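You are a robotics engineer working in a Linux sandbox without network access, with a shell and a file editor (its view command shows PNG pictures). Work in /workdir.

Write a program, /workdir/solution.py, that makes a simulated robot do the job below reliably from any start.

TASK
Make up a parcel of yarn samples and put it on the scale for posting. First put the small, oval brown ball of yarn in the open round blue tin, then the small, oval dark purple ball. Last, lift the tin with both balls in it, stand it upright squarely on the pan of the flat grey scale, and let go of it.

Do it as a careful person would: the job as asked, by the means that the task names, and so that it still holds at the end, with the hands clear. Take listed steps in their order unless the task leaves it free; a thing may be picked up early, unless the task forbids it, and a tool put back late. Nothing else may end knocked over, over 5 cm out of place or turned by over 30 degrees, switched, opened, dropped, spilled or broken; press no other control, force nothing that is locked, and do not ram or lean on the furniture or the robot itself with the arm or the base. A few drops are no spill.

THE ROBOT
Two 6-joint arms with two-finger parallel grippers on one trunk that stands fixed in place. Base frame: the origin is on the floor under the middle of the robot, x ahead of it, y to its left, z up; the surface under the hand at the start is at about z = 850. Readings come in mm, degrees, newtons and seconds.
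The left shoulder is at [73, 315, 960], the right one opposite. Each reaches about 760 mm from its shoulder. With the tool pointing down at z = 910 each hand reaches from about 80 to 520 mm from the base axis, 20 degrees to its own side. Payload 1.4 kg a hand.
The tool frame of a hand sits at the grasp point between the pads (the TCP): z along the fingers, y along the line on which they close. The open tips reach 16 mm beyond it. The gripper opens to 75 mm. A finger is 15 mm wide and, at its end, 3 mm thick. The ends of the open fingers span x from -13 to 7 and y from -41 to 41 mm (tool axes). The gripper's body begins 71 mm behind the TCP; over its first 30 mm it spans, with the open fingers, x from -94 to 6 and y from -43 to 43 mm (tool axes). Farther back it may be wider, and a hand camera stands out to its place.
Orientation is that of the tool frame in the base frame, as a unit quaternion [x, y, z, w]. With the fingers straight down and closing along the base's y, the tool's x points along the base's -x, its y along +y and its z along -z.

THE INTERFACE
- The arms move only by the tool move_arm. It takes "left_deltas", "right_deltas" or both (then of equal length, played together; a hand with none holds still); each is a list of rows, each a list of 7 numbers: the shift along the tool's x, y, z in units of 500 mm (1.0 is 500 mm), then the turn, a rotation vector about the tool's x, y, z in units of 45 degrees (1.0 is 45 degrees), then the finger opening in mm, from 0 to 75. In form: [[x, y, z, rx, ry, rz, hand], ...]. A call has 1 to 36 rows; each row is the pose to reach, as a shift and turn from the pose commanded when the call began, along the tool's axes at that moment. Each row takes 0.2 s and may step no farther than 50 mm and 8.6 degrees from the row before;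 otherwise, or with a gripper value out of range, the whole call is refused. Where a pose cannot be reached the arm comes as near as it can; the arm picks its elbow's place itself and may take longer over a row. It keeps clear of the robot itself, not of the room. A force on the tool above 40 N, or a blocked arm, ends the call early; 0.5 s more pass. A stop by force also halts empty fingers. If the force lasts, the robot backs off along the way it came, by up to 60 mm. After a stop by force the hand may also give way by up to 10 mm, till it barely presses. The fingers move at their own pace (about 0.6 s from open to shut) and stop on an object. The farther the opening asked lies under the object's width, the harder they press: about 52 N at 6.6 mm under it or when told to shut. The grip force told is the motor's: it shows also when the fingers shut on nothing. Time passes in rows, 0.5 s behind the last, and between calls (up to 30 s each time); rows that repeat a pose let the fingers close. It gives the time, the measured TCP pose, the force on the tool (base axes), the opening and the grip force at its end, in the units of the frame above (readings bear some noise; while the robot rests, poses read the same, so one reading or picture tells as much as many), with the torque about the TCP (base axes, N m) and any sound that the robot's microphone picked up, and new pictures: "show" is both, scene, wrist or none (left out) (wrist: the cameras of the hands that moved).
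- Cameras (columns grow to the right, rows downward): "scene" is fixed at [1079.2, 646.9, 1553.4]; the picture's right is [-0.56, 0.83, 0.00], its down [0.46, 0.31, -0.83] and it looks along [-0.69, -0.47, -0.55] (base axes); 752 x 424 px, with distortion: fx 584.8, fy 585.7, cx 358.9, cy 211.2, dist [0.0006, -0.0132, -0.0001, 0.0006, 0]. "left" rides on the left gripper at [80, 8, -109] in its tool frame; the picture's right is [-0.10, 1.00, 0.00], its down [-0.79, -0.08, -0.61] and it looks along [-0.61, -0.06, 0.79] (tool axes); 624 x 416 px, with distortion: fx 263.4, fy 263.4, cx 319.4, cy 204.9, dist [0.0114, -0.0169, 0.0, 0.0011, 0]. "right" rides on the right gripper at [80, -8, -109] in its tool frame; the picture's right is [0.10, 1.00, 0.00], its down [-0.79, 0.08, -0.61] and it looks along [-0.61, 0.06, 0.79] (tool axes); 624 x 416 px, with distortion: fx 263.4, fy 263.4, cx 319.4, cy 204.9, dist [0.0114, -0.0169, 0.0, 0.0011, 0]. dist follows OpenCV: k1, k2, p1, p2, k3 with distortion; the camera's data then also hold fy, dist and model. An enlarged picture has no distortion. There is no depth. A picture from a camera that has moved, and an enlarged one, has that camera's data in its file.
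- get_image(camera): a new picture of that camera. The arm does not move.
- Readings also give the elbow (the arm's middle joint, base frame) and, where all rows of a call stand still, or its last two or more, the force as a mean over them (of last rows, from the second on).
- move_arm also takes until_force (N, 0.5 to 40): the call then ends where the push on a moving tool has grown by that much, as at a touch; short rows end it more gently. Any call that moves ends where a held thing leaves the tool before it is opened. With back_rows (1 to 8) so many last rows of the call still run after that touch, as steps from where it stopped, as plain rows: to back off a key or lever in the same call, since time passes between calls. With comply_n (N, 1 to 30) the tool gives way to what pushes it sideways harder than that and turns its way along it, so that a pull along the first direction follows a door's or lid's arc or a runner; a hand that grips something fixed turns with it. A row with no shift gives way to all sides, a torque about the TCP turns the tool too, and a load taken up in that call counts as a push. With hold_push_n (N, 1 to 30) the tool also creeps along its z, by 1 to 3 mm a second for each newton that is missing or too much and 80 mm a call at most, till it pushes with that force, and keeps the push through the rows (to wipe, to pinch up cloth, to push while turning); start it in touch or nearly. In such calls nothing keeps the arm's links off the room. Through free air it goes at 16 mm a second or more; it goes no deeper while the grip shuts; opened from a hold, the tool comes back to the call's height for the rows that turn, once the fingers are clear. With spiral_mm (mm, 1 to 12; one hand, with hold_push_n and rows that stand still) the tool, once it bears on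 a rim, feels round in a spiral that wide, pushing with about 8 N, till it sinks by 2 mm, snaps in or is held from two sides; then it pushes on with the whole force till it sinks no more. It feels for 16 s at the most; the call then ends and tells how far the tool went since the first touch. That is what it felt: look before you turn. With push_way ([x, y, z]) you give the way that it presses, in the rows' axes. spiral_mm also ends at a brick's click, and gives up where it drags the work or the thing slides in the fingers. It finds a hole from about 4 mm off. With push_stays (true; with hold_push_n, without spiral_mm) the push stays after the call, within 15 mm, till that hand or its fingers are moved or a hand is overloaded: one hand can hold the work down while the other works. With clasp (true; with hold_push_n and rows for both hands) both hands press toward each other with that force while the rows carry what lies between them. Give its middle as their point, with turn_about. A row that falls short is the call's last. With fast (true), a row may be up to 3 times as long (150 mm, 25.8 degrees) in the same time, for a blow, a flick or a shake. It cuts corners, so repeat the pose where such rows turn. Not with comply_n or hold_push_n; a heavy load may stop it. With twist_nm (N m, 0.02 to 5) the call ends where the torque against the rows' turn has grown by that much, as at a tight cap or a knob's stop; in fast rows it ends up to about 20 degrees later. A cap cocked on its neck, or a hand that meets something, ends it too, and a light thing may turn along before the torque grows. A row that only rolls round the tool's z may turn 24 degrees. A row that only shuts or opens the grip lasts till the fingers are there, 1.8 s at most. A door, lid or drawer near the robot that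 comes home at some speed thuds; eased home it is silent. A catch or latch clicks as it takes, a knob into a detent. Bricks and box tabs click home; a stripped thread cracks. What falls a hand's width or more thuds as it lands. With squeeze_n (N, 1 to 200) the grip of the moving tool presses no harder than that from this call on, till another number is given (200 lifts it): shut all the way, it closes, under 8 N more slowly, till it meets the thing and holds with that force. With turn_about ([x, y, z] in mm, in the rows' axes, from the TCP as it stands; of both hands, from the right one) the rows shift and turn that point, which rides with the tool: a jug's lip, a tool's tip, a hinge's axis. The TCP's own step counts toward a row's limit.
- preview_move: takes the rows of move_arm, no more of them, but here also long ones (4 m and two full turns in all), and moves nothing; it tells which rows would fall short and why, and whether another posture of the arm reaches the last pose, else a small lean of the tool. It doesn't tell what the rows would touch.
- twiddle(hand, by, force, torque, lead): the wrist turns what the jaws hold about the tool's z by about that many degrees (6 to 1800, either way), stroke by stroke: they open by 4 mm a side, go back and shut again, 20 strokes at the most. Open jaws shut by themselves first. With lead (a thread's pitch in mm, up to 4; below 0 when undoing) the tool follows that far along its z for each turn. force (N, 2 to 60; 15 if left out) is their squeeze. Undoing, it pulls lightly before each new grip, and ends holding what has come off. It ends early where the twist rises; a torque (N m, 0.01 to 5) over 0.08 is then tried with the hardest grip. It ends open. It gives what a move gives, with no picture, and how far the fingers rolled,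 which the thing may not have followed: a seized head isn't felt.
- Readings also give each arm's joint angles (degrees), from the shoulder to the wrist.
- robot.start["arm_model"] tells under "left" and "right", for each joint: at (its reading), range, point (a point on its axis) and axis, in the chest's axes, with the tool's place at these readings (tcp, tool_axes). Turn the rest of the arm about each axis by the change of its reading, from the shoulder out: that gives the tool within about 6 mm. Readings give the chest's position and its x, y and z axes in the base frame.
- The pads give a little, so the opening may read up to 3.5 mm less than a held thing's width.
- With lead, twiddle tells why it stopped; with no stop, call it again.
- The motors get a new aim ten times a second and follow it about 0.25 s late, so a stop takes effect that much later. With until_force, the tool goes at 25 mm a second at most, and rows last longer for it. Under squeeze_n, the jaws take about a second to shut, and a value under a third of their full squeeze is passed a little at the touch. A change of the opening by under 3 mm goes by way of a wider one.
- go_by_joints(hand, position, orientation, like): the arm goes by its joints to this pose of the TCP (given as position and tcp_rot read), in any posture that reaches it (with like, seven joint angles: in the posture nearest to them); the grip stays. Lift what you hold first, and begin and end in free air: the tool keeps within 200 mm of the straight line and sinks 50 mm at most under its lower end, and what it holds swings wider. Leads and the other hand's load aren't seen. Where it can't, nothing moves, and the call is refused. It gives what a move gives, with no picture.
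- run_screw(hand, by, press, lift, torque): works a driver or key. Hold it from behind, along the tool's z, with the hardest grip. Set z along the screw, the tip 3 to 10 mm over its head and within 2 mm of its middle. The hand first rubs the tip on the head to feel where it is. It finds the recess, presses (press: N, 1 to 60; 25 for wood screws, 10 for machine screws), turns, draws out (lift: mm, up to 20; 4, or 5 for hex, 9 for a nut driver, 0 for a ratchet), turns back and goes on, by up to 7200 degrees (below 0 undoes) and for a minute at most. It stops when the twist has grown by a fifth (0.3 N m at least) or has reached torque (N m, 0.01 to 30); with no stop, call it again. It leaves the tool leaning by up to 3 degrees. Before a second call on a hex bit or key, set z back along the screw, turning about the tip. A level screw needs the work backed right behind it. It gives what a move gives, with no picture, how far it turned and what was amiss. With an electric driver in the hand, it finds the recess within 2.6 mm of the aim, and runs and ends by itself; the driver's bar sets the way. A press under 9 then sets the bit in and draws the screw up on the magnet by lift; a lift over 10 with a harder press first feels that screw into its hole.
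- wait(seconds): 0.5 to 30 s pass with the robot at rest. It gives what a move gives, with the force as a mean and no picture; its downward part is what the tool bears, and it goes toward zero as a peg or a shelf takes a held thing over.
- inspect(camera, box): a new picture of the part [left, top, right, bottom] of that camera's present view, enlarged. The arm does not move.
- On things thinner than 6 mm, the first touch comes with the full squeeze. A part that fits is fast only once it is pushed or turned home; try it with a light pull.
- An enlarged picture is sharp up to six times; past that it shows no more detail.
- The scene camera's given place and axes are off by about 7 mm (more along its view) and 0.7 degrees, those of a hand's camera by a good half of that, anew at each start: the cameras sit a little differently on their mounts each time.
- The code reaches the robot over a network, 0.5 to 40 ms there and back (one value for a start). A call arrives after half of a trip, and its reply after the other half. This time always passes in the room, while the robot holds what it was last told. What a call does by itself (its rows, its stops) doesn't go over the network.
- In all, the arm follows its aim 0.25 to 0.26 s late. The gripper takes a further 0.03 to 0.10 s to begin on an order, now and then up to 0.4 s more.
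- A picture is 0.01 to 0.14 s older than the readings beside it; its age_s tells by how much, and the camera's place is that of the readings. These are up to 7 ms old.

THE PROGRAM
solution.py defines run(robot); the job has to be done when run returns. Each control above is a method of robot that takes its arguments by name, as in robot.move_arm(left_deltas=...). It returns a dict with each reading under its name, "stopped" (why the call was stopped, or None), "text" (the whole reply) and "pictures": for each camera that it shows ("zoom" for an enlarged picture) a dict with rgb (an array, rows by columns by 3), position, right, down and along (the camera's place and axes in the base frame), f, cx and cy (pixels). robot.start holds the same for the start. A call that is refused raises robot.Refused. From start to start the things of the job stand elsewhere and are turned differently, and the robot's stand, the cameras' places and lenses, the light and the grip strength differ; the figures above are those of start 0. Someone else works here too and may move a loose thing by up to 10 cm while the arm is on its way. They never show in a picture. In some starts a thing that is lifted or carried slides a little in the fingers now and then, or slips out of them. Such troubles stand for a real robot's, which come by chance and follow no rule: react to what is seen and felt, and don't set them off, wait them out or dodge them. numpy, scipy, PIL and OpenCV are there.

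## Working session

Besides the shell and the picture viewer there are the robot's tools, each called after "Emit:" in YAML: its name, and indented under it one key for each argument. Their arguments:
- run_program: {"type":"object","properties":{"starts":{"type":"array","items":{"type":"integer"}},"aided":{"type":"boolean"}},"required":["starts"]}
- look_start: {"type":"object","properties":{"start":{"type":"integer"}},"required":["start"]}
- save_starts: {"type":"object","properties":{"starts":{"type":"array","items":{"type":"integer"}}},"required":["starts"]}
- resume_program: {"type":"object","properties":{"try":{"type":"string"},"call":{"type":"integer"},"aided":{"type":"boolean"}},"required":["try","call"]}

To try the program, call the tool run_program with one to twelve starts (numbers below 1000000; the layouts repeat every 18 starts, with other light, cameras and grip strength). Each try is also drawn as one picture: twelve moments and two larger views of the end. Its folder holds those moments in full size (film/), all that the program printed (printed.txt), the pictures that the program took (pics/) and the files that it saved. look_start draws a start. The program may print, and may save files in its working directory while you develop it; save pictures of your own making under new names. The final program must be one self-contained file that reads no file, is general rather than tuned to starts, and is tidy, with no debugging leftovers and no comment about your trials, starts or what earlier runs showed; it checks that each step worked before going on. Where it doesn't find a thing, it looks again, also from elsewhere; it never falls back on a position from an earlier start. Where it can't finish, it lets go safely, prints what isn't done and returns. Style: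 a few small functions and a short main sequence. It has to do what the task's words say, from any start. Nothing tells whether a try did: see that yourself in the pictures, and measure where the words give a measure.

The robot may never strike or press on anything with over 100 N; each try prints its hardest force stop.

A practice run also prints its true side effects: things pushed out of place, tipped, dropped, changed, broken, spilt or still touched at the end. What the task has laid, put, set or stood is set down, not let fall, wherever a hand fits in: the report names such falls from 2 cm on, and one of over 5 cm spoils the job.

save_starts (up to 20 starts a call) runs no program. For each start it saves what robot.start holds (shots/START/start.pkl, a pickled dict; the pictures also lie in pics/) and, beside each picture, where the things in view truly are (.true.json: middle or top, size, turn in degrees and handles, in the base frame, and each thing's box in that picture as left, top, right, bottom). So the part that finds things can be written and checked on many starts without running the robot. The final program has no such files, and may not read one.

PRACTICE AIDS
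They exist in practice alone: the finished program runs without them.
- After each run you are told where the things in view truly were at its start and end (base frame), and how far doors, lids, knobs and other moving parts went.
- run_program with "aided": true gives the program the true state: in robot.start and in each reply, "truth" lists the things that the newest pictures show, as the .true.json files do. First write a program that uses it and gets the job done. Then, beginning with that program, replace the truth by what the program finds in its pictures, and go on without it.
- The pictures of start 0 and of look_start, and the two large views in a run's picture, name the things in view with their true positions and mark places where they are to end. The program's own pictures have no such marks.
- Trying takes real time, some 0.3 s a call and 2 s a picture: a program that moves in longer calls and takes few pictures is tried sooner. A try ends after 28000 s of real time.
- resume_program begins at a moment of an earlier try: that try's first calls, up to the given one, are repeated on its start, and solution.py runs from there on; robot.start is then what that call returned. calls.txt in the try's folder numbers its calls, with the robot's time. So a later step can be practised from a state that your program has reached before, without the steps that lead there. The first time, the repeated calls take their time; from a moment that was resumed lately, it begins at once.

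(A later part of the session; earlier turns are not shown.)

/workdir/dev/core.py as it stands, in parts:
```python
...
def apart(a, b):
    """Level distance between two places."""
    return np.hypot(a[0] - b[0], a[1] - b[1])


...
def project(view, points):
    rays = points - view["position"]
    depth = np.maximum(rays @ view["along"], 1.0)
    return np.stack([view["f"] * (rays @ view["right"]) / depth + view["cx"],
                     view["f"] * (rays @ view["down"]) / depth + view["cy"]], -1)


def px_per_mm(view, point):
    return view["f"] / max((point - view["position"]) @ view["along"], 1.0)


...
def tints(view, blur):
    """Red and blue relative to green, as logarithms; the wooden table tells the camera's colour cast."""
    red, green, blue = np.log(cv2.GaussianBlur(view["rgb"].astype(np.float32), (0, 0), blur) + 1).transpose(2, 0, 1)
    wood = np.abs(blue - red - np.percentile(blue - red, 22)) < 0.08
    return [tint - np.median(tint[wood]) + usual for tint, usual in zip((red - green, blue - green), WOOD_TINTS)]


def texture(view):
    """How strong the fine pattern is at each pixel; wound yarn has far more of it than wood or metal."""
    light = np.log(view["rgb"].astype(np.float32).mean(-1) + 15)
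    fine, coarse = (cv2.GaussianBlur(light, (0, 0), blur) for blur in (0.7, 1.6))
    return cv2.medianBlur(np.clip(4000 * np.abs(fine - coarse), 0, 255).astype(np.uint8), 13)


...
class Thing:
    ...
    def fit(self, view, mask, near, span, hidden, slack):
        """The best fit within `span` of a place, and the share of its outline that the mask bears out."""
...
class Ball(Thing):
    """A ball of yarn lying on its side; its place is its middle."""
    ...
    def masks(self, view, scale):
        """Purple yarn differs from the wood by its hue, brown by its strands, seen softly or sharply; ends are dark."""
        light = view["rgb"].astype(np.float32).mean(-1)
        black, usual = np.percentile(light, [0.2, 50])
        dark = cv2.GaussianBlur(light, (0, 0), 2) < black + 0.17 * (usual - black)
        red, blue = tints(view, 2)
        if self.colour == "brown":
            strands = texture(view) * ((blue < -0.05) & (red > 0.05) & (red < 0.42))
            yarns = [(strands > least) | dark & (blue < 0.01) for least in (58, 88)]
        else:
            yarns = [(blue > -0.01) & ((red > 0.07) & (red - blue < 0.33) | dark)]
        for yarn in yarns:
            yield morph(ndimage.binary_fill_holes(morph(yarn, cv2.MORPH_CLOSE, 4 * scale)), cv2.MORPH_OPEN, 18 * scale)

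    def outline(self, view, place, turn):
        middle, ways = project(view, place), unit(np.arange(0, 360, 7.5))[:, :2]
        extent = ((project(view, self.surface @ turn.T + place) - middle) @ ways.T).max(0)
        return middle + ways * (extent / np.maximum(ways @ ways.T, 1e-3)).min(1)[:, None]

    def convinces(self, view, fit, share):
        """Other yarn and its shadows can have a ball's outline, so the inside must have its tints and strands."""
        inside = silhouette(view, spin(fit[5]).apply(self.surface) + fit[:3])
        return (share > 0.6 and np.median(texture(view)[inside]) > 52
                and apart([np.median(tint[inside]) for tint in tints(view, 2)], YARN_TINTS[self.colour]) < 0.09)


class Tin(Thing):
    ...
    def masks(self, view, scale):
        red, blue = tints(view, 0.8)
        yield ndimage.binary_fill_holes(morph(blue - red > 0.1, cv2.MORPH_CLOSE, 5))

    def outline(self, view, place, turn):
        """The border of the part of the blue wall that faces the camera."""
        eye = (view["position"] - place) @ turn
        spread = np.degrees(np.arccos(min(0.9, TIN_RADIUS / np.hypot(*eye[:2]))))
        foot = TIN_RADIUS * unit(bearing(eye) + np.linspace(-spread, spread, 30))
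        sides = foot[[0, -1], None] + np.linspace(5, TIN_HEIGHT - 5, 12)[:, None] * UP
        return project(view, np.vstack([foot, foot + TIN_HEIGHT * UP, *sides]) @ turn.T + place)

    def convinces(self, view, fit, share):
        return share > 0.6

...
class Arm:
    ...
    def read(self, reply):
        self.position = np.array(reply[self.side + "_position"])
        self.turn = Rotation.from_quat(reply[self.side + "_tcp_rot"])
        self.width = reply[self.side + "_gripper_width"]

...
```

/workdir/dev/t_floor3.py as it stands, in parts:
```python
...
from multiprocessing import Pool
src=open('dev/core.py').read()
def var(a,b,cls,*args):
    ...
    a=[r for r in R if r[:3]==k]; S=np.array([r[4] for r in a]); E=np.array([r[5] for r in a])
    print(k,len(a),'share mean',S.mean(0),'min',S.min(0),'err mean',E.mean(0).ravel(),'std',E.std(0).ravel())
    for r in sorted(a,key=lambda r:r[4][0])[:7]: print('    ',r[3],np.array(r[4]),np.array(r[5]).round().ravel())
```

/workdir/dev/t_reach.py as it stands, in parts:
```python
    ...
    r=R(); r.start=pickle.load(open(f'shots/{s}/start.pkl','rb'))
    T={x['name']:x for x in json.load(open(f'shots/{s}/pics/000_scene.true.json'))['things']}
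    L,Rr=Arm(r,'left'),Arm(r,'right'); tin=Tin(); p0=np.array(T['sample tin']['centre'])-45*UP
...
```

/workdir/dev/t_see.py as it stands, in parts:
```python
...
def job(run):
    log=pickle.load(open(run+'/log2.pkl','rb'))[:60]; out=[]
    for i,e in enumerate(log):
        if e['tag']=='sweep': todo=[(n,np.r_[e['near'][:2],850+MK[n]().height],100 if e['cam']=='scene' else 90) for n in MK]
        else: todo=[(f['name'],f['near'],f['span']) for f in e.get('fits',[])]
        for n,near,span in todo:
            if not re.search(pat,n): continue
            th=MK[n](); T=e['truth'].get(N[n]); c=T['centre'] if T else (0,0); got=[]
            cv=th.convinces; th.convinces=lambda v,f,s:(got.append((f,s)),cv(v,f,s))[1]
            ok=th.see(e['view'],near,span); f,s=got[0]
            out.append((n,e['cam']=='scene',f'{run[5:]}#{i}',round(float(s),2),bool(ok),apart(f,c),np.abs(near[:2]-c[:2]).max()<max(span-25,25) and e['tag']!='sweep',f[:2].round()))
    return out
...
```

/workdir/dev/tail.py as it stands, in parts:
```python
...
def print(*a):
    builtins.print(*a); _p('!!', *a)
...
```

Emit:
run_program:
  starts: [100,101,102,103,104,105,106,107,108,109,110,111]

```text
start 100: the program ran to its end; ended at 252 s after 146 calls; force stops 0; side effects: none; picture: runs/014_start100/film.png
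truly, at the start (base frame, mm): walnut yarn ball middle [585.0, 200.0, 869.0], turned -90.0 degrees; sample tin middle [499.0, -3.0, 895.0], turned 95.0 degrees; damson yarn ball middle [703.0, 200.0, 869.0], turned -90.0 degrees; yarn scale pan top [658.0, -250.0, 868.0], turned -90.0 degrees; yarn scale tare button middle [554.0, -305.0, 869.0], slid to -0.0 (shut 0.0, open 2.0); yarn scale middle [640.0, -250.0, 859.0], turned -90.0 degrees; wad of wool waste middle [495.0, -605.0, 857.0], turned 10.0 degrees; wad of wool waste middle [550.0, -635.0, 857.0], turned -40.0 degrees; wad of wool waste middle [610.0, -615.0, 857.0], turned -90.0 degrees; lint roller middle [802.0, -449.0, 876.0], turned 0.0 degrees; navy yarn ball middle [806.0, 126.0, 873.0], turned -173.0 degrees
truly, at the end (base frame, mm): walnut yarn ball middle [699.0, -249.0, 891.0], turned -158.0 degrees; sample tin middle [661.0, -250.0, 913.0], turned 64.0 degrees; damson yarn ball middle [631.0, -254.0, 891.0], turned -165.0 degrees; yarn scale pan top [658.0, -250.0, 868.0], turned -90.0 degrees; wad of wool waste middle [495.0, -605.0, 857.0], turned 10.0 degrees; wad of wool waste middle [550.0, -635.0, 857.0], turned -40.0 degrees; yarn scale tare button middle [554.0, -305.0, 869.0], slid to -0.0 (shut 0.0, open 2.0); wad of wool waste middle [610.0, -615.0, 857.0], turned -90.0 degrees
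truly, parts that move: yarn scale tare button slides from 0 (shut) to 2 (open) mm: -0 at the start, -0 to -0 on the way, -0 at the end; lint roller drum turns from 0 (shut) to 360 (open) degrees: -0 at the start, -0 to -0 on the way, -0 at the end

start 101: the program ran to its end; ended at 238 s after 138 calls; force stops 0; side effects: none; picture: runs/014_start101/film.png
truly, at the start (base frame, mm): walnut yarn ball middle [435.0, 250.0, 869.0], turned -90.0 degrees; sample tin middle [470.0, 34.0, 895.0], turned -88.0 degrees; damson yarn ball middle [553.0, 250.0, 869.0], turned -90.0 degrees; yarn scale pan top [508.0, -200.0, 868.0], turned -90.0 degrees; yarn scale tare button middle [404.0, -255.0, 869.0], slid to -0.0 (shut 0.0, open 2.0); yarn scale middle [490.0, -200.0, 859.0], turned -90.0 degrees; wad of wool waste middle [345.0, -555.0, 857.0], turned 10.0 degrees; wad of wool waste middle [400.0, -585.0, 857.0], turned -40.0 degrees; wad of wool waste middle [460.0, -565.0, 857.0], turned -90.0 degrees; lint roller middle [652.0, -399.0, 876.0], turned 0.0 degrees; navy yarn ball middle [656.0, 176.0, 873.0], turned -173.0 degrees; lint roller drum middle [708.0, -399.0, 876.0], turned to -0.0 degrees (shut 0.0, open 360.0)
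truly, at the end (base frame, mm): walnut yarn ball middle [538.0, -201.0, 891.0], turned -152.0 degrees; sample tin middle [509.0, -200.0, 913.0], turned -118.0 degrees; damson yarn ball middle [484.0, -206.0, 891.0], turned 26.0 degrees; wad of wool waste middle [345.0, -555.0, 857.0], turned 10.0 degrees; wad of wool waste middle [400.0, -585.0, 857.0], turned -40.0 degrees; wad of wool waste middle [460.0, -565.0, 857.0], turned -90.0 degrees; yarn scale tare button middle [404.0, -255.0, 869.0], slid to -0.0 (shut 0.0, open 2.0); empty paper tube middle [550.0, -690.0, 864.0], turned 90.0 degrees; rust yarn cop middle [585.0, 675.0, 876.0], turned 83.0 degrees
truly, parts that move: yarn scale tare button slides from 0 (shut) to 2 (open) mm: -0 at the start, -0 to -0 on the way, -0 at the end; lint roller drum turns from 0 (shut) to 360 (open) degrees: -0 at the start, -0 to -0 on the way, -0 at the end

start 102: the program ran to its end; ended at 222 s after 128 calls; force stops 0; side effects: none; picture: runs/014_start102/film.png
truly, at the start (base frame, mm): walnut yarn ball middle [485.0, 200.0, 869.0], turned -90.0 degrees; sample tin middle [414.0, -40.0, 895.0], turned 161.0 degrees; damson yarn ball middle [603.0, 200.0, 869.0], turned -90.0 degrees; yarn scale pan top [558.0, -250.0, 868.0], turned -90.0 degrees; yarn scale tare button middle [454.0, -305.0, 869.0], slid to -0.0 (shut 0.0, open 2.0); yarn scale middle [540.0, -250.0, 859.0], turned -90.0 degrees; lint roller middle [702.0, -449.0, 876.0], turned 0.0 degrees; wad of wool waste middle [395.0, -605.0, 857.0], turned 10.0 degrees; wad of wool waste middle [510.0, -615.0, 857.0], turned -90.0 degrees; wad of wool waste middle [450.0, -635.0, 857.0], turned -40.0 degrees; navy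 yarn ball middle [706.0, 126.0, 873.0], turned -173.0 degrees; lint roller drum middle [758.0, -449.0, 876.0], turned to -0.0 degrees (shut 0.0, open 360.0); rust yarn cop middle [635.0, 625.0, 876.0], turned 83.0 degrees; maroon yarn cop middle [799.0, 427.0, 873.0], turned -6.0 degrees
truly, at the end (base frame, mm): walnut yarn ball middle [577.0, -255.0, 892.0], turned -163.0 degrees; sample tin middle [558.0, -250.0, 913.0], turned 138.0 degrees; damson yarn ball middle [525.0, -269.0, 891.0], turned -160.0 degrees; yarn scale pan top [558.0, -250.0, 868.0], turned -90.0 degrees; wad of wool waste middle [395.0, -605.0, 857.0], turned 10.0 degrees; wad of wool waste middle [450.0, -635.0, 857.0], turned -40.0 degrees; yarn scale tare button middle [454.0, -305.0, 869.0], slid to -0.0 (shut 0.0, open 2.0); wad of wool waste middle [510.0, -615.0, 857.0], turned -90.0 degrees
truly, parts that move: yarn scale tare button slides from 0 (shut) to 2 (open) mm: -0 at the start, -0 to -0 on the way, -0 at the end; lint roller drum turns from 0 (shut) to 360 (open) degrees: -0 at the start, -0 to -0 on the way, -0 at the end

start 103: the program ran to its end; ended at 209 s after 116 calls; force stops 0; side effects: none; picture: runs/014_start103/film.png
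truly, at the start (base frame, mm): walnut yarn ball middle [485.0, 200.0, 869.0], turned -90.0 degrees; sample tin middle [502.0, 34.0, 895.0], turned -16.0 degrees; damson yarn ball middle [603.0, 200.0, 869.0], turned -90.0 degrees; yarn scale pan top [558.0, -250.0, 868.0], turned -90.0 degrees; yarn scale tare button middle [454.0, -305.0, 869.0], slid to -0.0 (shut 0.0, open 2.0); yarn scale middle [540.0, -250.0, 859.0], turned -90.0 degrees; lint roller middle [702.0, -449.0, 876.0], turned 0.0 degrees; wad of wool waste middle [395.0, -605.0, 857.0], turned 10.0 degrees; wad of wool waste middle [510.0, -615.0, 857.0], turned -90.0 degrees; wad of wool waste middle [450.0, -635.0, 857.0], turned -40.0 degrees; navy yarn ball middle [706.0, 126.0, 873.0], turned -173.0 degrees; lint roller drum middle [758.0, -449.0, 876.0], turned to -0.0 degrees (shut 0.0, open 360.0); rust yarn cop middle [635.0, 625.0, 876.0], turned 83.0 degrees; maroon yarn cop middle [799.0, 427.0, 873.0], turned -6.0 degrees
truly, at the end (base frame, mm): walnut yarn ball middle [594.0, -247.0, 891.0], turned -158.0 degrees; sample tin middle [558.0, -248.0, 913.0], turned -50.0 degrees; damson yarn ball middle [509.0, -256.0, 892.0], turned -164.0 degrees; wad of wool waste middle [395.0, -605.0, 857.0], turned 10.0 degrees; wad of wool waste middle [450.0, -635.0, 857.0], turned -40.0 degrees; yarn scale tare button middle [454.0, -305.0, 869.0], slid to -0.0 (shut 0.0, open 2.0); wad of wool waste middle [510.0, -615.0, 857.0], turned -90.0 degrees; yarn scale middle [540.0, -250.0, 859.0], turned -90.0 degrees
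truly, parts that move: yarn scale tare button slides from 0 (shut) to 2 (open) mm: -0 at the start, -0 to -0 on the way, -0 at the end; lint roller drum turns from 0 (shut) to 360 (open) degrees: -0 at the start, -0 to -0 on the way, -0 at the end

start 104: the program ran to its end; ended at 208 s after 118 calls; force stops 0; side effects: none; picture: runs/014_start104/film.png
truly, at the start (base frame, mm): walnut yarn ball middle [435.0, 250.0, 869.0], turned -90.0 degrees; sample tin middle [416.0, 98.0, 895.0], turned -119.0 degrees; damson yarn ball middle [553.0, 250.0, 869.0], turned -90.0 degrees; yarn scale pan top [508.0, -200.0, 868.0], turned -90.0 degrees; yarn scale tare button middle [404.0, -255.0, 869.0], slid to -0.0 (shut 0.0, open 2.0); yarn scale middle [490.0, -200.0, 859.0], turned -90.0 degrees; wad of wool waste middle [345.0, -555.0, 857.0], turned 10.0 degrees; wad of wool waste middle [400.0, -585.0, 857.0], turned -40.0 degrees; wad of wool waste middle [460.0, -565.0, 857.0], turned -90.0 degrees; lint roller middle [652.0, -399.0, 876.0], turned 0.0 degrees; navy yarn ball middle [656.0, 176.0, 873.0], turned -173.0 degrees; lint roller drum middle [708.0, -399.0, 876.0], turned to -0.0 degrees (shut 0.0, open 360.0)
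truly, at the end (base frame, mm): walnut yarn ball middle [535.0, -194.0, 891.0], turned -141.0 degrees; sample tin middle [507.0, -200.0, 913.0], turned -148.0 degrees; damson yarn ball middle [485.0, -211.0, 891.0], turned 32.0 degrees; yarn scale pan top [508.0, -200.0, 868.0], turned -90.0 degrees; wad of wool waste middle [345.0, -555.0, 857.0], turned 10.0 degrees; wad of wool waste middle [400.0, -585.0, 857.0], turned -40.0 degrees; wad of wool waste middle [460.0, -565.0, 857.0], turned -90.0 degrees; yarn scale tare button middle [404.0, -255.0, 869.0], slid to -0.0 (shut 0.0, open 2.0); empty paper tube middle [550.0, -690.0, 864.0], turned 90.0 degrees; rust yarn cop middle [585.0, 675.0, 876.0], turned 83.0 degrees; lint roller middle [652.0, -399.0, 876.0], turned 0.0 degrees; yarn scale middle [490.0, -200.0, 859.0], turned -90.0 degrees
truly, parts that move: yarn scale tare button slides from 0 (shut) to 2 (open) mm: -0 at the start, -0 to -0 on the way, -0 at the end; lint roller drum turns from 0 (shut) to 360 (open) degrees: -0 at the start, -0 to -0 on the way, -0 at the end

start 105: the program ran to its end; ended at 214 s after 123 calls; force stops 0; side effects: none; picture: runs/014_start105/film.png
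truly, at the start (base frame, mm): walnut yarn ball middle [435.0, 250.0, 869.0], turned -90.0 degrees; sample tin middle [516.0, 96.0, 895.0], turned 3.0 degrees; damson yarn ball middle [553.0, 250.0, 869.0], turned -90.0 degrees; yarn scale pan top [508.0, -200.0, 868.0], turned -90.0 degrees; yarn scale tare button middle [404.0, -255.0, 869.0], slid to -0.0 (shut 0.0, open 2.0); yarn scale middle [490.0, -200.0, 859.0], turned -90.0 degrees; wad of wool waste middle [345.0, -555.0, 857.0], turned 10.0 degrees; wad of wool waste middle [400.0, -585.0, 857.0], turned -40.0 degrees; wad of wool waste middle [460.0, -565.0, 857.0], turned -90.0 degrees; lint roller middle [652.0, -399.0, 876.0], turned 0.0 degrees; navy yarn ball middle [656.0, 176.0, 873.0], turned -173.0 degrees; lint roller drum middle [708.0, -399.0, 876.0], turned to -0.0 degrees (shut 0.0, open 360.0)
truly, at the end (base frame, mm): walnut yarn ball middle [531.0, -197.0, 891.0], turned -149.0 degrees; sample tin middle [502.0, -200.0, 913.0], turned -31.0 degrees; damson yarn ball middle [476.0, -220.0, 891.0], turned -150.0 degrees; wad of wool waste middle [345.0, -555.0, 857.0], turned 10.0 degrees; wad of wool waste middle [400.0, -585.0, 857.0], turned -40.0 degrees; wad of wool waste middle [460.0, -565.0, 857.0], turned -90.0 degrees; yarn scale tare button middle [404.0, -255.0, 869.0], slid to -0.0 (shut 0.0, open 2.0); empty paper tube middle [550.0, -690.0, 864.0], turned 90.0 degrees; lint roller middle [652.0, -399.0, 876.0], turned 0.0 degrees; yarn scale middle [490.0, -200.0, 859.0], turned -90.0 degrees; rust yarn cop middle [585.0, 675.0, 876.0], turned 83.0 degrees
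truly, parts that move: yarn scale tare button slides from 0 (shut) to 2 (open) mm: -0 at the start, -0 to -0 on the way, -0 at the end; lint roller drum turns from 0 (shut) to 360 (open) degrees: -0 at the start, -0 to -0 on the way, -0 at the end

start 106: the program ran to its end; ended at 211 s after 113 calls; force stops 0; side effects: none; picture: runs/014_start106/film.png
truly, at the start (base frame, mm): walnut yarn ball middle [585.0, 200.0, 869.0], turned -90.0 degrees; sample tin middle [506.0, -31.0, 895.0], turned -59.0 degrees; damson yarn ball middle [703.0, 200.0, 869.0], turned -90.0 degrees; yarn scale pan top [658.0, -250.0, 868.0], turned -90.0 degrees; yarn scale tare button middle [554.0, -305.0, 869.0], slid to -0.0 (shut 0.0, open 2.0); yarn scale middle [640.0, -250.0, 859.0], turned -90.0 degrees; wad of wool waste middle [495.0, -605.0, 857.0], turned 10.0 degrees; wad of wool waste middle [550.0, -635.0, 857.0], turned -40.0 degrees; wad of wool waste middle [610.0, -615.0, 857.0], turned -90.0 degrees; lint roller middle [802.0, -449.0, 876.0], turned 0.0 degrees; navy yarn ball middle [806.0, 126.0, 873.0], turned -173.0 degrees
truly, at the end (base frame, mm): walnut yarn ball middle [683.0, -274.0, 891.0], turned -179.0 degrees; sample tin middle [656.0, -255.0, 913.0], turned -88.0 degrees; damson yarn ball middle [622.0, -259.0, 891.0], turned 14.0 degrees; wad of wool waste middle [495.0, -605.0, 857.0], turned 10.0 degrees; wad of wool waste middle [550.0, -635.0, 857.0], turned -40.0 degrees; yarn scale tare button middle [554.0, -305.0, 869.0], slid to -0.0 (shut 0.0, open 2.0)
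truly, parts that move: yarn scale tare button slides from 0 (shut) to 2 (open) mm: -0 at the start, -0 to -0 on the way, -0 at the end; lint roller drum turns from 0 (shut) to 360 (open) degrees: -0 at the start, -0 to -0 on the way, -0 at the end

start 107: the program ran to its end; ended at 226 s after 128 calls; force stops 0; side effects: none; picture: runs/014_start107/film.png
truly, at the start (base frame, mm): walnut yarn ball middle [585.0, 200.0, 869.0], turned -90.0 degrees; sample tin middle [524.0, 34.0, 895.0], turned 7.0 degrees; damson yarn ball middle [703.0, 200.0, 869.0], turned -90.0 degrees; yarn scale pan top [658.0, -250.0, 868.0], turned -90.0 degrees; yarn scale tare button middle [554.0, -305.0, 869.0], slid to -0.0 (shut 0.0, open 2.0); yarn scale middle [640.0, -250.0, 859.0], turned -90.0 degrees; wad of wool waste middle [495.0, -605.0, 857.0], turned 10.0 degrees; wad of wool waste middle [550.0, -635.0, 857.0], turned -40.0 degrees; wad of wool waste middle [610.0, -615.0, 857.0], turned -90.0 degrees; lint roller middle [802.0, -449.0, 876.0], turned 0.0 degrees; navy yarn ball middle [806.0, 126.0, 873.0], turned -173.0 degrees
truly, at the end (base frame, mm): walnut yarn ball middle [539.0, 47.0, 874.0], turned -123.0 degrees; sample tin middle [524.0, 34.0, 895.0], turned 6.0 degrees; damson yarn ball middle [703.0, 200.0, 869.0], turned -90.0 degrees; yarn scale pan top [658.0, -250.0, 868.0], turned -90.0 degrees; wad of wool waste middle [495.0, -605.0, 857.0], turned 10.0 degrees; wad of wool waste middle [550.0, -635.0, 857.0], turned -40.0 degrees; yarn scale tare button middle [554.0, -305.0, 869.0], slid to -0.0 (shut 0.0, open 2.0)
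truly, parts that move: yarn scale tare button slides from 0 (shut) to 2 (open) mm: -0 at the start, -0 to -0 on the way, -0 at the end
the purple ball is not where it was
the purple ball is not where it was
the purple ball is not where it was
the purple ball is not where it was
the purple ball is not where it was
the purple ball is not where it was
the purple ball is not where it was
the purple ball is not where it was
Not done: put the purple ball in the tin; stand the tin squarely on the scale

start 108: the program ran to its end; ended at 221 s after 128 calls; force stops 0; side effects: none; picture: runs/014_start108/film.png
truly, at the start (base frame, mm): walnut yarn ball middle [485.0, 300.0, 869.0], turned -90.0 degrees; sample tin middle [516.0, 82.0, 895.0], turned 136.0 degrees; damson yarn ball middle [603.0, 300.0, 869.0], turned -90.0 degrees; yarn scale pan top [558.0, -150.0, 868.0], turned -90.0 degrees; yarn scale tare button middle [454.0, -205.0, 869.0], slid to -0.0 (shut 0.0, open 2.0); wad of wool waste middle [395.0, -505.0, 857.0], turned 10.0 degrees; yarn scale middle [540.0, -150.0, 859.0], turned -90.0 degrees; wad of wool waste middle [450.0, -535.0, 857.0], turned -40.0 degrees; wad of wool waste middle [510.0, -515.0, 857.0], turned -90.0 degrees; lint roller middle [702.0, -349.0, 876.0], turned 0.0 degrees; lint roller drum middle [758.0, -349.0, 876.0], turned to -0.0 degrees (shut 0.0, open 360.0); rust yarn cop middle [635.0, 725.0, 876.0], turned 83.0 degrees; empty paper tube middle [600.0, -640.0, 864.0], turned 90.0 degrees
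truly, at the end (base frame, mm): walnut yarn ball middle [594.0, -147.0, 891.0], turned -152.0 degrees; sample tin middle [558.0, -151.0, 913.0], turned 109.0 degrees; damson yarn ball middle [528.0, -168.0, 891.0], turned -139.0 degrees; wad of wool waste middle [395.0, -505.0, 857.0], turned 10.0 degrees; wad of wool waste middle [450.0, -535.0, 857.0], turned -40.0 degrees; wad of wool waste middle [510.0, -515.0, 857.0], turned -90.0 degrees; yarn scale tare button middle [454.0, -205.0, 869.0], slid to -0.0 (shut 0.0, open 2.0); empty paper tube middle [600.0, -640.0, 864.0], turned 90.0 degrees
truly, parts that move: yarn scale tare button slides from 0 (shut) to 2 (open) mm: -0 at the start, -0 to -0 on the way, -0 at the end; lint roller drum turns from 0 (shut) to 360 (open) degrees: -0 at the start, -0 to -0 on the way, -0 at the end

start 109: the program ran to its end; ended at 198 s after 106 calls; force stops 0; side effects: none; picture: runs/014_start109/film.png
truly, at the start (base frame, mm): walnut yarn ball middle [485.0, 100.0, 869.0], turned -90.0 degrees; sample tin middle [468.0, -48.0, 895.0], turned 159.0 degrees; damson yarn ball middle [603.0, 100.0, 869.0], turned -90.0 degrees; yarn scale pan top [558.0, -350.0, 868.0], turned -90.0 degrees; yarn scale tare button middle [454.0, -405.0, 869.0], slid to -0.0 (shut 0.0, open 2.0); yarn scale middle [540.0, -350.0, 859.0], turned -90.0 degrees; rust yarn cop middle [635.0, 525.0, 876.0], turned 83.0 degrees; lint roller middle [702.0, -549.0, 876.0], turned 0.0 degrees; maroon yarn cop middle [799.0, 327.0, 873.0], turned -6.0 degrees; navy yarn ball middle [706.0, 26.0, 873.0], turned -173.0 degrees; wad of wool waste middle [510.0, -715.0, 857.0], turned -90.0 degrees; lint roller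 drum middle [758.0, -549.0, 876.0], turned to -0.0 degrees (shut 0.0, open 360.0); wad of wool waste middle [450.0, -735.0, 857.0], turned -40.0 degrees
truly, at the end (base frame, mm): walnut yarn ball middle [579.0, -336.0, 892.0], turned -160.0 degrees; sample tin middle [556.0, -347.0, 913.0], turned 120.0 degrees; damson yarn ball middle [520.0, -347.0, 891.0], turned -173.0 degrees; yarn scale tare button middle [454.0, -405.0, 869.0], slid to -0.0 (shut 0.0, open 2.0); wad of wool waste middle [395.0, -705.0, 857.0], turned 10.0 degrees; wad of wool waste middle [450.0, -735.0, 857.0], turned -40.0 degrees; yarn scale middle [540.0, -350.0, 859.0], turned -90.0 degrees; wad of wool waste middle [510.0, -715.0, 857.0], turned -90.0 degrees; rust yarn cop middle [635.0, 525.0, 876.0], turned 83.0 degrees
truly, parts that move: yarn scale tare button slides from 0 (shut) to 2 (open) mm: -0 at the start, -0 to -0 on the way, -0 at the end; lint roller drum turns from 0 (shut) to 360 (open) degrees: -0 at the start, -0 to -0 on the way, -0 at the end

start 110: the program ran to its end; ended at 215 s after 119 calls; force stops 0; side effects: none; picture: runs/014_start110/film.png
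truly, at the start (base frame, mm): walnut yarn ball middle [485.0, 200.0, 869.0], turned -90.0 degrees; sample tin middle [468.0, -29.0, 895.0], turned 96.0 degrees; damson yarn ball middle [603.0, 200.0, 869.0], turned -90.0 degrees; yarn scale pan top [558.0, -250.0, 868.0], turned -90.0 degrees; yarn scale tare button middle [454.0, -305.0, 869.0], slid to -0.0 (shut 0.0, open 2.0); yarn scale middle [540.0, -250.0, 859.0], turned -90.0 degrees; lint roller middle [702.0, -449.0, 876.0], turned 0.0 degrees; wad of wool waste middle [395.0, -605.0, 857.0], turned 10.0 degrees; wad of wool waste middle [510.0, -615.0, 857.0], turned -90.0 degrees; wad of wool waste middle [450.0, -635.0, 857.0], turned -40.0 degrees; navy yarn ball middle [706.0, 126.0, 873.0], turned -173.0 degrees; lint roller drum middle [758.0, -449.0, 876.0], turned to -0.0 degrees (shut 0.0, open 360.0); rust yarn cop middle [635.0, 625.0, 876.0], turned 83.0 degrees; maroon yarn cop middle [799.0, 427.0, 873.0], turned -6.0 degrees
truly, at the end (base frame, mm): walnut yarn ball middle [585.0, -248.0, 891.0], turned -146.0 degrees; sample tin middle [557.0, -250.0, 913.0], turned 76.0 degrees; damson yarn ball middle [540.0, -269.0, 891.0], turned 31.0 degrees; wad of wool waste middle [395.0, -605.0, 857.0], turned 10.0 degrees; wad of wool waste middle [450.0, -635.0, 857.0], turned -40.0 degrees; yarn scale tare button middle [454.0, -305.0, 869.0], slid to -0.0 (shut 0.0, open 2.0); wad of wool waste middle [510.0, -615.0, 857.0], turned -90.0 degrees; yarn scale middle [540.0, -250.0, 859.0], turned -90.0 degrees
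truly, parts that move: yarn scale tare button slides from 0 (shut) to 2 (open) mm: -0 at the start, -0 to -0 on the way, -0 at the end; lint roller drum turns from 0 (shut) to 360 (open) degrees: -0 at the start, -0 to -0 on the way, -0 at the end

start 111: the program ran to its end; ended at 224 s after 123 calls; force stops 0; side effects: none; picture: runs/014_start111/film.png
truly, at the start (base frame, mm): walnut yarn ball middle [585.0, 200.0, 869.0], turned -90.0 degrees; sample tin middle [509.0, 58.0, 895.0], turned 0.0 degrees; damson yarn ball middle [703.0, 200.0, 869.0], turned -90.0 degrees; yarn scale pan top [658.0, -250.0, 868.0], turned -90.0 degrees; yarn scale tare button middle [554.0, -305.0, 869.0], slid to -0.0 (shut 0.0, open 2.0); yarn scale middle [640.0, -250.0, 859.0], turned -90.0 degrees; wad of wool waste middle [550.0, -635.0, 857.0], turned -40.0 degrees; wad of wool waste middle [610.0, -615.0, 857.0], turned -90.0 degrees; lint roller middle [802.0, -449.0, 876.0], turned 0.0 degrees; navy yarn ball middle [806.0, 126.0, 873.0], turned -173.0 degrees
truly, at the end (base frame, mm): walnut yarn ball middle [690.0, -257.0, 891.0], turned -160.0 degrees; sample tin middle [655.0, -251.0, 913.0], turned -40.0 degrees; damson yarn ball middle [633.0, -253.0, 891.0], turned 15.0 degrees; wad of wool waste middle [495.0, -605.0, 857.0], turned 10.0 degrees; wad of wool waste middle [550.0, -635.0, 857.0], turned -40.0 degrees; yarn scale tare button middle [554.0, -305.0, 869.0], slid to -0.0 (shut 0.0, open 2.0)
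truly, parts that move: yarn scale tare button slides from 0 (shut) to 2 (open) mm: -0 at the start, -0 to -0 on the way, -0 at the end; lint roller drum turns from 0 (shut) to 360 (open) degrees: -0 at the start, -0 to -0 on the way, -0 at the end
```

```bash
cd /workdir && python dev/sum.py '014*' | cut -c1-260; n=$(grep -n "inside#" runs/014_start107/full.txt | head -1 | cut -d: -f1); tail -n +$n runs/014_start107/full.txt | head -34 | cut -c1-140; python dev/show2.py dev/a.png 3 0.8 '014_start107:15-20'
```

```text
014_start100 tin at [] | low: ['#14 s purple ball 0.65'] | 31:TEXT ["left hand out of reach, approached as far as the arm can: row 1 (row 1: the arm can't take that pose fr
014_start101 tin at [] | low: [] | 
014_start102 tin at [] | low: [] | 
014_start103 tin at [] | low: [] | 
014_start104 tin at [] | low: [] | 
014_start105 tin at [] | low: [] | 
014_start106 tin at [] | low: ['#5 s brown ball 0.67'] | 
014_start107 tin at [] | low: [] | 50:!! the purple ball is not where it was ; 60:!! the purple ball is not where it was ; 70:!! the purple ball is not where it was ; 80:!! the purple ball is not where it was ; 90:!! the purple ball is not where it was ; 100:!
014_start108 tin at [] | low: [] | 
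014_start109 tin at [] | low: [] | 
014_start110 tin at [] | low: ['#0 s tin 0.71'] | 
014_start111 tin at [] | low: ['#3 s brown ball 0.62'] | 
   inside#9 brown True
78-78 l [510,38,1010] hd -30 tilt 31 err [1,0,2] F [-5,2,-3] w 50.2
78-80 l [429,84,1010] hd -30 tilt 25 err [1,-1,-9] F [4,-3,3] w 50.2
   see#10 left tin near [529,26,851] 90 -> [528,25,851] [-0.1,-0.0,0.0] 0.89 OK 
80-87 l [203,505,1010] hd 55 tilt 20 err [-2,-2,-1] F [0,-3,-2] w 50.2
   see#11 scene purple ball near [420,90,869] 100 -> [320,-10,869] [0.0,0.0,-90.0] 0.0 no 
   see#12 scene purple ball near [600,90,869] 100 -> [694,206,869] [0.0,0.0,-42.8] 0.35 no 
   see#13 scene purple ball near [420,270,869] 100 -> [320,170,869] [0.0,0.0,-90.0] 0.0 no 
   see#14 scene purple ball near [600,270,869] 100 -> [705,204,869] [-0.0,-0.0,0.4] 1.0 OK 
87-96 l [551,227,1010] hd -8 tilt 25 err [2,5,6] F [-8,1,-4] w 50.2
   see#15 left purple ball near [705,204,869] 90 -> [717,195,868] [-0.0,0.0,0.9] 0.9 OK 
96-100 l [639,206,1010] hd 1 tilt 49 err [-1,-1,-2] F [4,0,0] w 62.1
100-102 l [639,206,948] hd 1 tilt 49 err [2,0,3] F [5,0,1] w 62.1
   see#16 left purple ball near [717,195,868] 25 -> [749,194,870] [-0.0,0.0,13.4] 0.88 OK 
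!! the purple ball is not where it was
102-103 l [642,206,980] hd 1 tilt 49 err [0,0,-5] F [0,0,-1] w 62.1
103-105 l [642,206,1010] hd 1 tilt 49 err [0,1,11] F [-8,1,-3] w 62.1
105-108 l [429,83,1010] hd -30 tilt 25 err [1,-1,-4] F [0,0,-1] w 62.1
   see#17 left tin near [528,25,851] 90 -> [527,24,852] [-0.2,-0.1,-0.0] 0.9 OK 
108-113 l [551,225,1010] hd -9 tilt 25 err [0,1,-3] F [9,-1,4] w 62.1
   see#18 left purple ball near [749,194,870] 90 -> [718,199,868] [0.0,0.0,1.8] 0.9 OK 
113-116 l [640,209,1010] hd 2 tilt 49 err [1,1,-7] F [6,-1,0] w 62.1
116-118 l [640,209,948] hd 2 tilt 49 err [1,0,-1] F [6,-2,0] w 62.1
   see#19 left purple ball near [718,199,868] 25 -> [750,195,870] [-0.0,0.0,14.9] 0.88 OK 
!! the purple ball is not where it was
118-119 l [641,208,980] hd 2 tilt 49 err [0,1,-5] F [0,0,-2] w 62.1
119-121 l [641,209,1010] hd 2 tilt 49 err [-1,-1,10] F [-4,1,-2] w 62.1
121-124 l [428,83,1010] hd -31 tilt 25 err [2,-2,-2] F [0,-1,-1] w 62.1
   see#20 left tin near [527,24,852] 90 -> [527,24,853] [-0.0,-0.3,0.0] 0.9 OK 
124-128 l [552,225,1010] hd -9 tilt 25 err [-1,-2,8] F [8,-1,4] w 62.1
   see#21 left purple ball near [750,195,870] 90 -> [717,200,867] [0.0,0.0,2.4] 0.9 OK 
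128-132 l [639,208,1010] hd 2 tilt 49 err [0,1,-5] F [-2,0,-3] w 62.1
132-134 l [639,208,947] hd 2 tilt 49 err [0,0,-1] F [4,-1,-1] w 62.1
   see#22 left purple ball near [717,200,867] 25 -> [748,197,871] [-0.0,0.0,14.9] 0.83 OK 
```

View /workdir/dev/a.png

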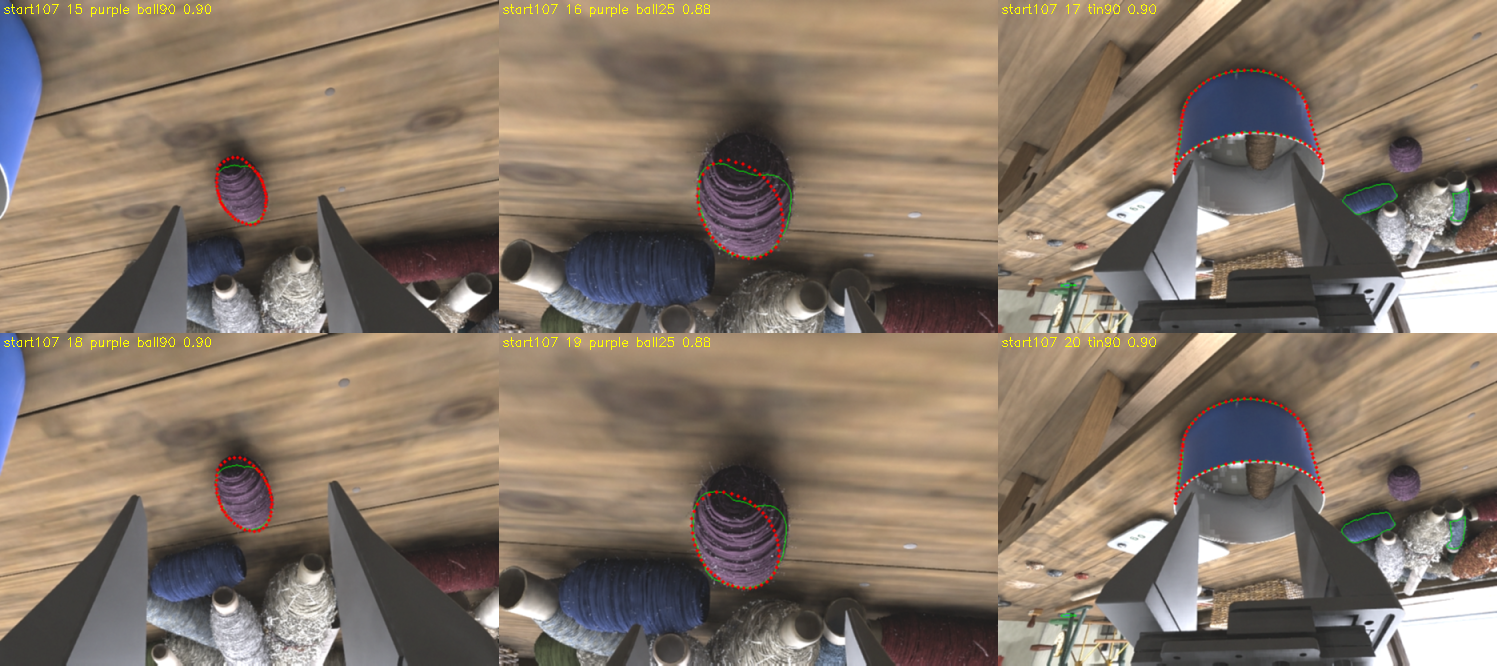

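```bash
cd /workdir && python - <<'EOF'
import sys,pickle; sys.path.insert(0,'dev')
from core import *
np.set_printoptions(suppress=True,precision=2,linewidth=220)
for run,i in (('014_start107',16),('014_start107',15)):
    e=pickle.load(open(f'runs/{run}/log2.pkl','rb'))[i]; v=e['view']
    light=v['rgb'].astype(np.float32).mean(-1); black,usual=np.percentile(light,[.2,50]); L=cv2.GaussianBlur(light,(0,0),2)
    r,b=tints(v,2); u=project(v,e['fits'][0]['pose'][:3]).astype(int); print(v['rgb'].shape,u,black,usual,'thr',black+.17*(usual-black))
    ys=np.arange(u[1]-150,u[1]+20,9) if i==16 else np.arange(u[1]-70,u[1]+10,5)
    x=u[0]+(5 if i==16 else -8)
    print(ys); print(L[ys,x]); print(r[ys,x]); print(b[ys,x]); print(texture(v)[ys,x])
EOF
```

```text
(414, 624, 3) [304 267] 23.66666603088379 97.66666412353516 thr 36.24666570663452
[117 126 135 144 153 162 171 180 189 198 207 216 225 234 243 252 261 270 279]
[59.03 49.88 45.62 42.68 36.09 30.45 28.18 27.43 29.11 29.95 27.22 29.99 29.97 64.59 50.36 65.33 82.91 48.6  89.44]
[0.17 0.15 0.15 0.18 0.16 0.14 0.11 0.11 0.13 0.13 0.11 0.12 0.13 0.23 0.21 0.25 0.27 0.25 0.22]
[-0.24 -0.2  -0.2  -0.21 -0.19 -0.1  -0.03 -0.01  0.02  0.   -0.03 -0.    0.02  0.14  0.11  0.15  0.18  0.14  0.14]
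[  8  12  12  18  18  34  79  41  59  49  72  81 138 255 255 255 255 252 169]
(414, 624, 3) [302 240] 22.33333396911621 100.66666412353516 thr 35.65000009536743
[170 175 180 185 190 195 200 205 210 215 220 225 230 235 240 245]
[64.87 52.38 41.54 35.99 33.16 27.43 27.37 26.83 25.88 35.23 65.09 57.7  79.09 74.89 70.07 80.64]
[0.16 0.16 0.14 0.14 0.14 0.13 0.11 0.13 0.14 0.2  0.25 0.26 0.26 0.26 0.27 0.26]
[-0.22 -0.2  -0.19 -0.19 -0.17 -0.05  0.01  0.02  0.02  0.1   0.17  0.18  0.19  0.19  0.19  0.18]
[ 16  24  28  28  44  68  76  60  79 158 255 255 203 199 166 160]
```

```bash
cd /workdir && cat > dev/t_purple.py <<'EOF'
import sys,pickle,glob,re,time,json; sys.path.insert(0,'dev')
from core import *
from multiprocessing import Pool
src=open('dev/core.py').read()
def var(a,b,cls,*args):
    assert a in src; ns={}; exec(src.replace(a,b),ns); return ns[cls](*args)
a='(blue > -0.01) & ((red > 0.07) & (red - blue < 0.33) | dark)'
V=[var(a,x,'Ball','purple',67,20.3,.4) for x in [a,'(blue > -0.01) & (red > 0.07) & (red - blue < 0.33) | dark & (blue > -0.1)','(blue > -0.08) & ((red > 0.07) & (red - blue < 0.33) | dark)','(blue > -0.12) & ((red > 0.07) & (red - blue < 0.3) | dark)']]
def job(run):
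    log=pickle.load(open(run+'/log2.pkl','rb'))[:45]; out=[]; s=int(run.split('start')[1])%18
    c=np.array({x['name']:x for x in json.load(open(f'shots/{s}/pics/000_scene.true.json'))['things']}['damson yarn ball']['centre']); n=0
    for i,e in enumerate(log):
        for f in e.get('fits',[]):
            if f['name']!='purple ball' or apart(f['pose'],c)>60 or f['share']<.5 or e['cam']=='scene' or n>1: continue
            n+=1; v=e['view']
            r=[b.fit(v,next(b.masks(v,px_per_mm(v,f['near']))),f['near'],f['span'],[],b.slack) for b in V]
            out.append((f['span'],f'{run[5:]}#{i}',[s for q,s in r],[(q[:3]-c)[0] for q,s in r],c[0]))
    return out
runs=sorted(r for g in sys.argv[1:] for r in glob.glob('runs/'+g))
R=sum(Pool(2).map(job,runs,1),[])
np.set_printoptions(suppress=True,precision=2,linewidth=200)
for k in (90,25):
    a=[r for r in R if r[0]==k]; S=np.array([r[2] for r in a]); E=np.array([r[3] for r in a])
    print(k,len(a),'share mean',S.mean(0),'min',S.min(0),'err mean',E.mean(0),'std',E.std(0))
    for r in sorted(a,key=lambda r:min(r[2]))[:5]+sorted(a,key=lambda r:-np.abs(r[3]).max())[:6]: print('    ',r[1],r[4],np.array(r[2]),np.array(r[3]).round())
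EOF
time python dev/t_purple.py '010*' '011*' '013*' '014*'
```

```text
90 47 share mean [0.99 1.   1.   1.  ] min [0.9 1.  1.  1. ] err mean [ 5.22  3.17 -2.38 -6.52] std [5.36 5.08 5.08 5.23]
     014_start107#15 703.0 [0.9 1.  1.  1. ] [14. 12.  6.  2.]
     010_start11#13 553.0 [0.94 1.   1.   1.  ] [ 5.  4. -2. -5.]
     011_start11#13 553.0 [0.94 1.   1.   1.  ] [ 3.  3. -2. -6.]
     013_start47#13 553.0 [0.96 1.   1.   1.  ] [ -1.  -2.  -7. -11.]
     010_start12#17 603.0 [1. 1. 1. 1.] [ 8.  6.  0. -4.]
     011_start30#16 603.0 [1. 1. 1. 1.] [ -8.  -9. -14. -19.]
     014_start111#13 703.0 [1. 1. 1. 1.] [18. 13.  8.  3.]
     013_start42#15 653.0 [1. 1. 1. 1.] [16. 16. 10.  6.]
     014_start109#13 603.0 [1. 1. 1. 1.] [15. 13.  8.  4.]
     014_start107#15 703.0 [0.9 1.  1.  1. ] [14. 12.  6.  2.]
     013_start46#17 703.0 [1. 1. 1. 1.] [ -3.  -3.  -9. -14.]
25 47 share mean [0.99 0.99 0.99 0.97] min [0.88 0.73 0.73 0.69] err mean [ 4.7   2.59  0.06 -1.49] std [7.71 4.8  4.81 4.77]
     013_start39#15 703.0 [0.98 0.73 0.73 0.69] [5. 9. 5. 3.]
     014_start111#14 703.0 [1.   1.   1.   0.75] [13. 10.  7.  8.]
     010_start16#13 703.0 [1.   1.   1.   0.77] [ 3.  1. -4. -3.]
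     013_start46#18 703.0 [1.   1.   1.   0.81] [ -8.  -9. -13. -12.]
     014_start100#16 703.0 [1.   1.   1.   0.83] [ 6.  3. -2. -3.]
     014_start107#16 703.0 [0.88 1.   1.   1.  ] [46.  1. -1. -5.]
     014_start109#14 603.0 [1. 1. 1. 1.] [16. 15. 13. 11.]
     014_start111#14 703.0 [1.   1.   1.   0.75] [13. 10.  7.  8.]
     013_start46#18 703.0 [1.   1.   1.   0.81] [ -8.  -9. -13. -12.]
     010_start13#14 603.0 [1. 1. 1. 1.] [12. 11. 10.  8.]
     013_start42#16 653.0 [1.   1.   1.   0.94] [11. 11.  7.  6.]
real	1m48.526s
user	3m23.896s
sys	0m7.519s
```

```bash
cd /workdir && sed -i 's/yarns = \[(blue > -0.01) & ((red > 0.07)/yarns = [(blue > -0.08) \& ((red > 0.07)/' dev/core.py && grep -n "blue > -0.08" dev/core.py && cat > dev/t_view.py <<'EOF'
import sys,pickle,re; sys.path.insert(0,'dev')
from core import *
# refit logged views with the current code and draw them: t_view.py cols run:i,i ...
MK={'brown ball':lambda:Ball('brown',90,21,.3),'purple ball':lambda:Ball('purple',67,20.3,.4),'tin':Tin,'scale':Scale}
ims=[]; cols=int(sys.argv[1])
for a in sys.argv[2:]:
    run,ids=a.split(':'); log=pickle.load(open('runs/'+run+'/log2.pkl','rb'))
    for i in map(int,ids.split(',')):
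        e=log[i]; v=e['view']; f=e['fits'][0]; th=MK[f['name']](); im=cv2.convertScaleAbs(v['rgb'][:,:,::-1].copy(),alpha=1.4)
        q,s,m=max(((*th.fit(v,m,f['near'],f['span'],[],th.slack),m) for m in th.masks(v,px_per_mm(v,f['near']))),key=lambda x:x[1])
        cv2.drawContours(im,cv2.findContours(m.astype(np.uint8),1,1)[0],-1,(0,255,0),1)
        for u in th.outline(v,q[:3],Rotation.from_euler('XYZ',q[3:],degrees=True).as_matrix()): cv2.circle(im,tuple(np.clip(u,-99,999).round().astype(int)),2,(0,0,255),-1)
        im=cv2.resize(cv2.getRectSubPix(im,(624,416),(im.shape[1]/2,im.shape[0]/2)),None,fx=.7,fy=.7,interpolation=cv2.INTER_AREA)
        cv2.putText(im,f'{run[4:]} {i} {s:.2f} {q[:3].round()} {th.convinces(v,q,s)}',(3,13),0,0.42,(0,255,255),1); ims.append(im)
while len(ims)%cols: ims.append(np.zeros_like(ims[0]))
cv2.imwrite('dev/a.png',np.vstack([np.hstack(ims[i:i+cols]) for i in range(0,len(ims),cols)]))
EOF
python dev/t_view.py 3 013_start39:15 014_start111:14 010_start16:13 013_start46:18 014_start100:16 014_start107:16
```

```text
175:            yarns = [(blue > -0.08) & ((red > 0.07) & (red - blue < 0.33) | dark)]
```

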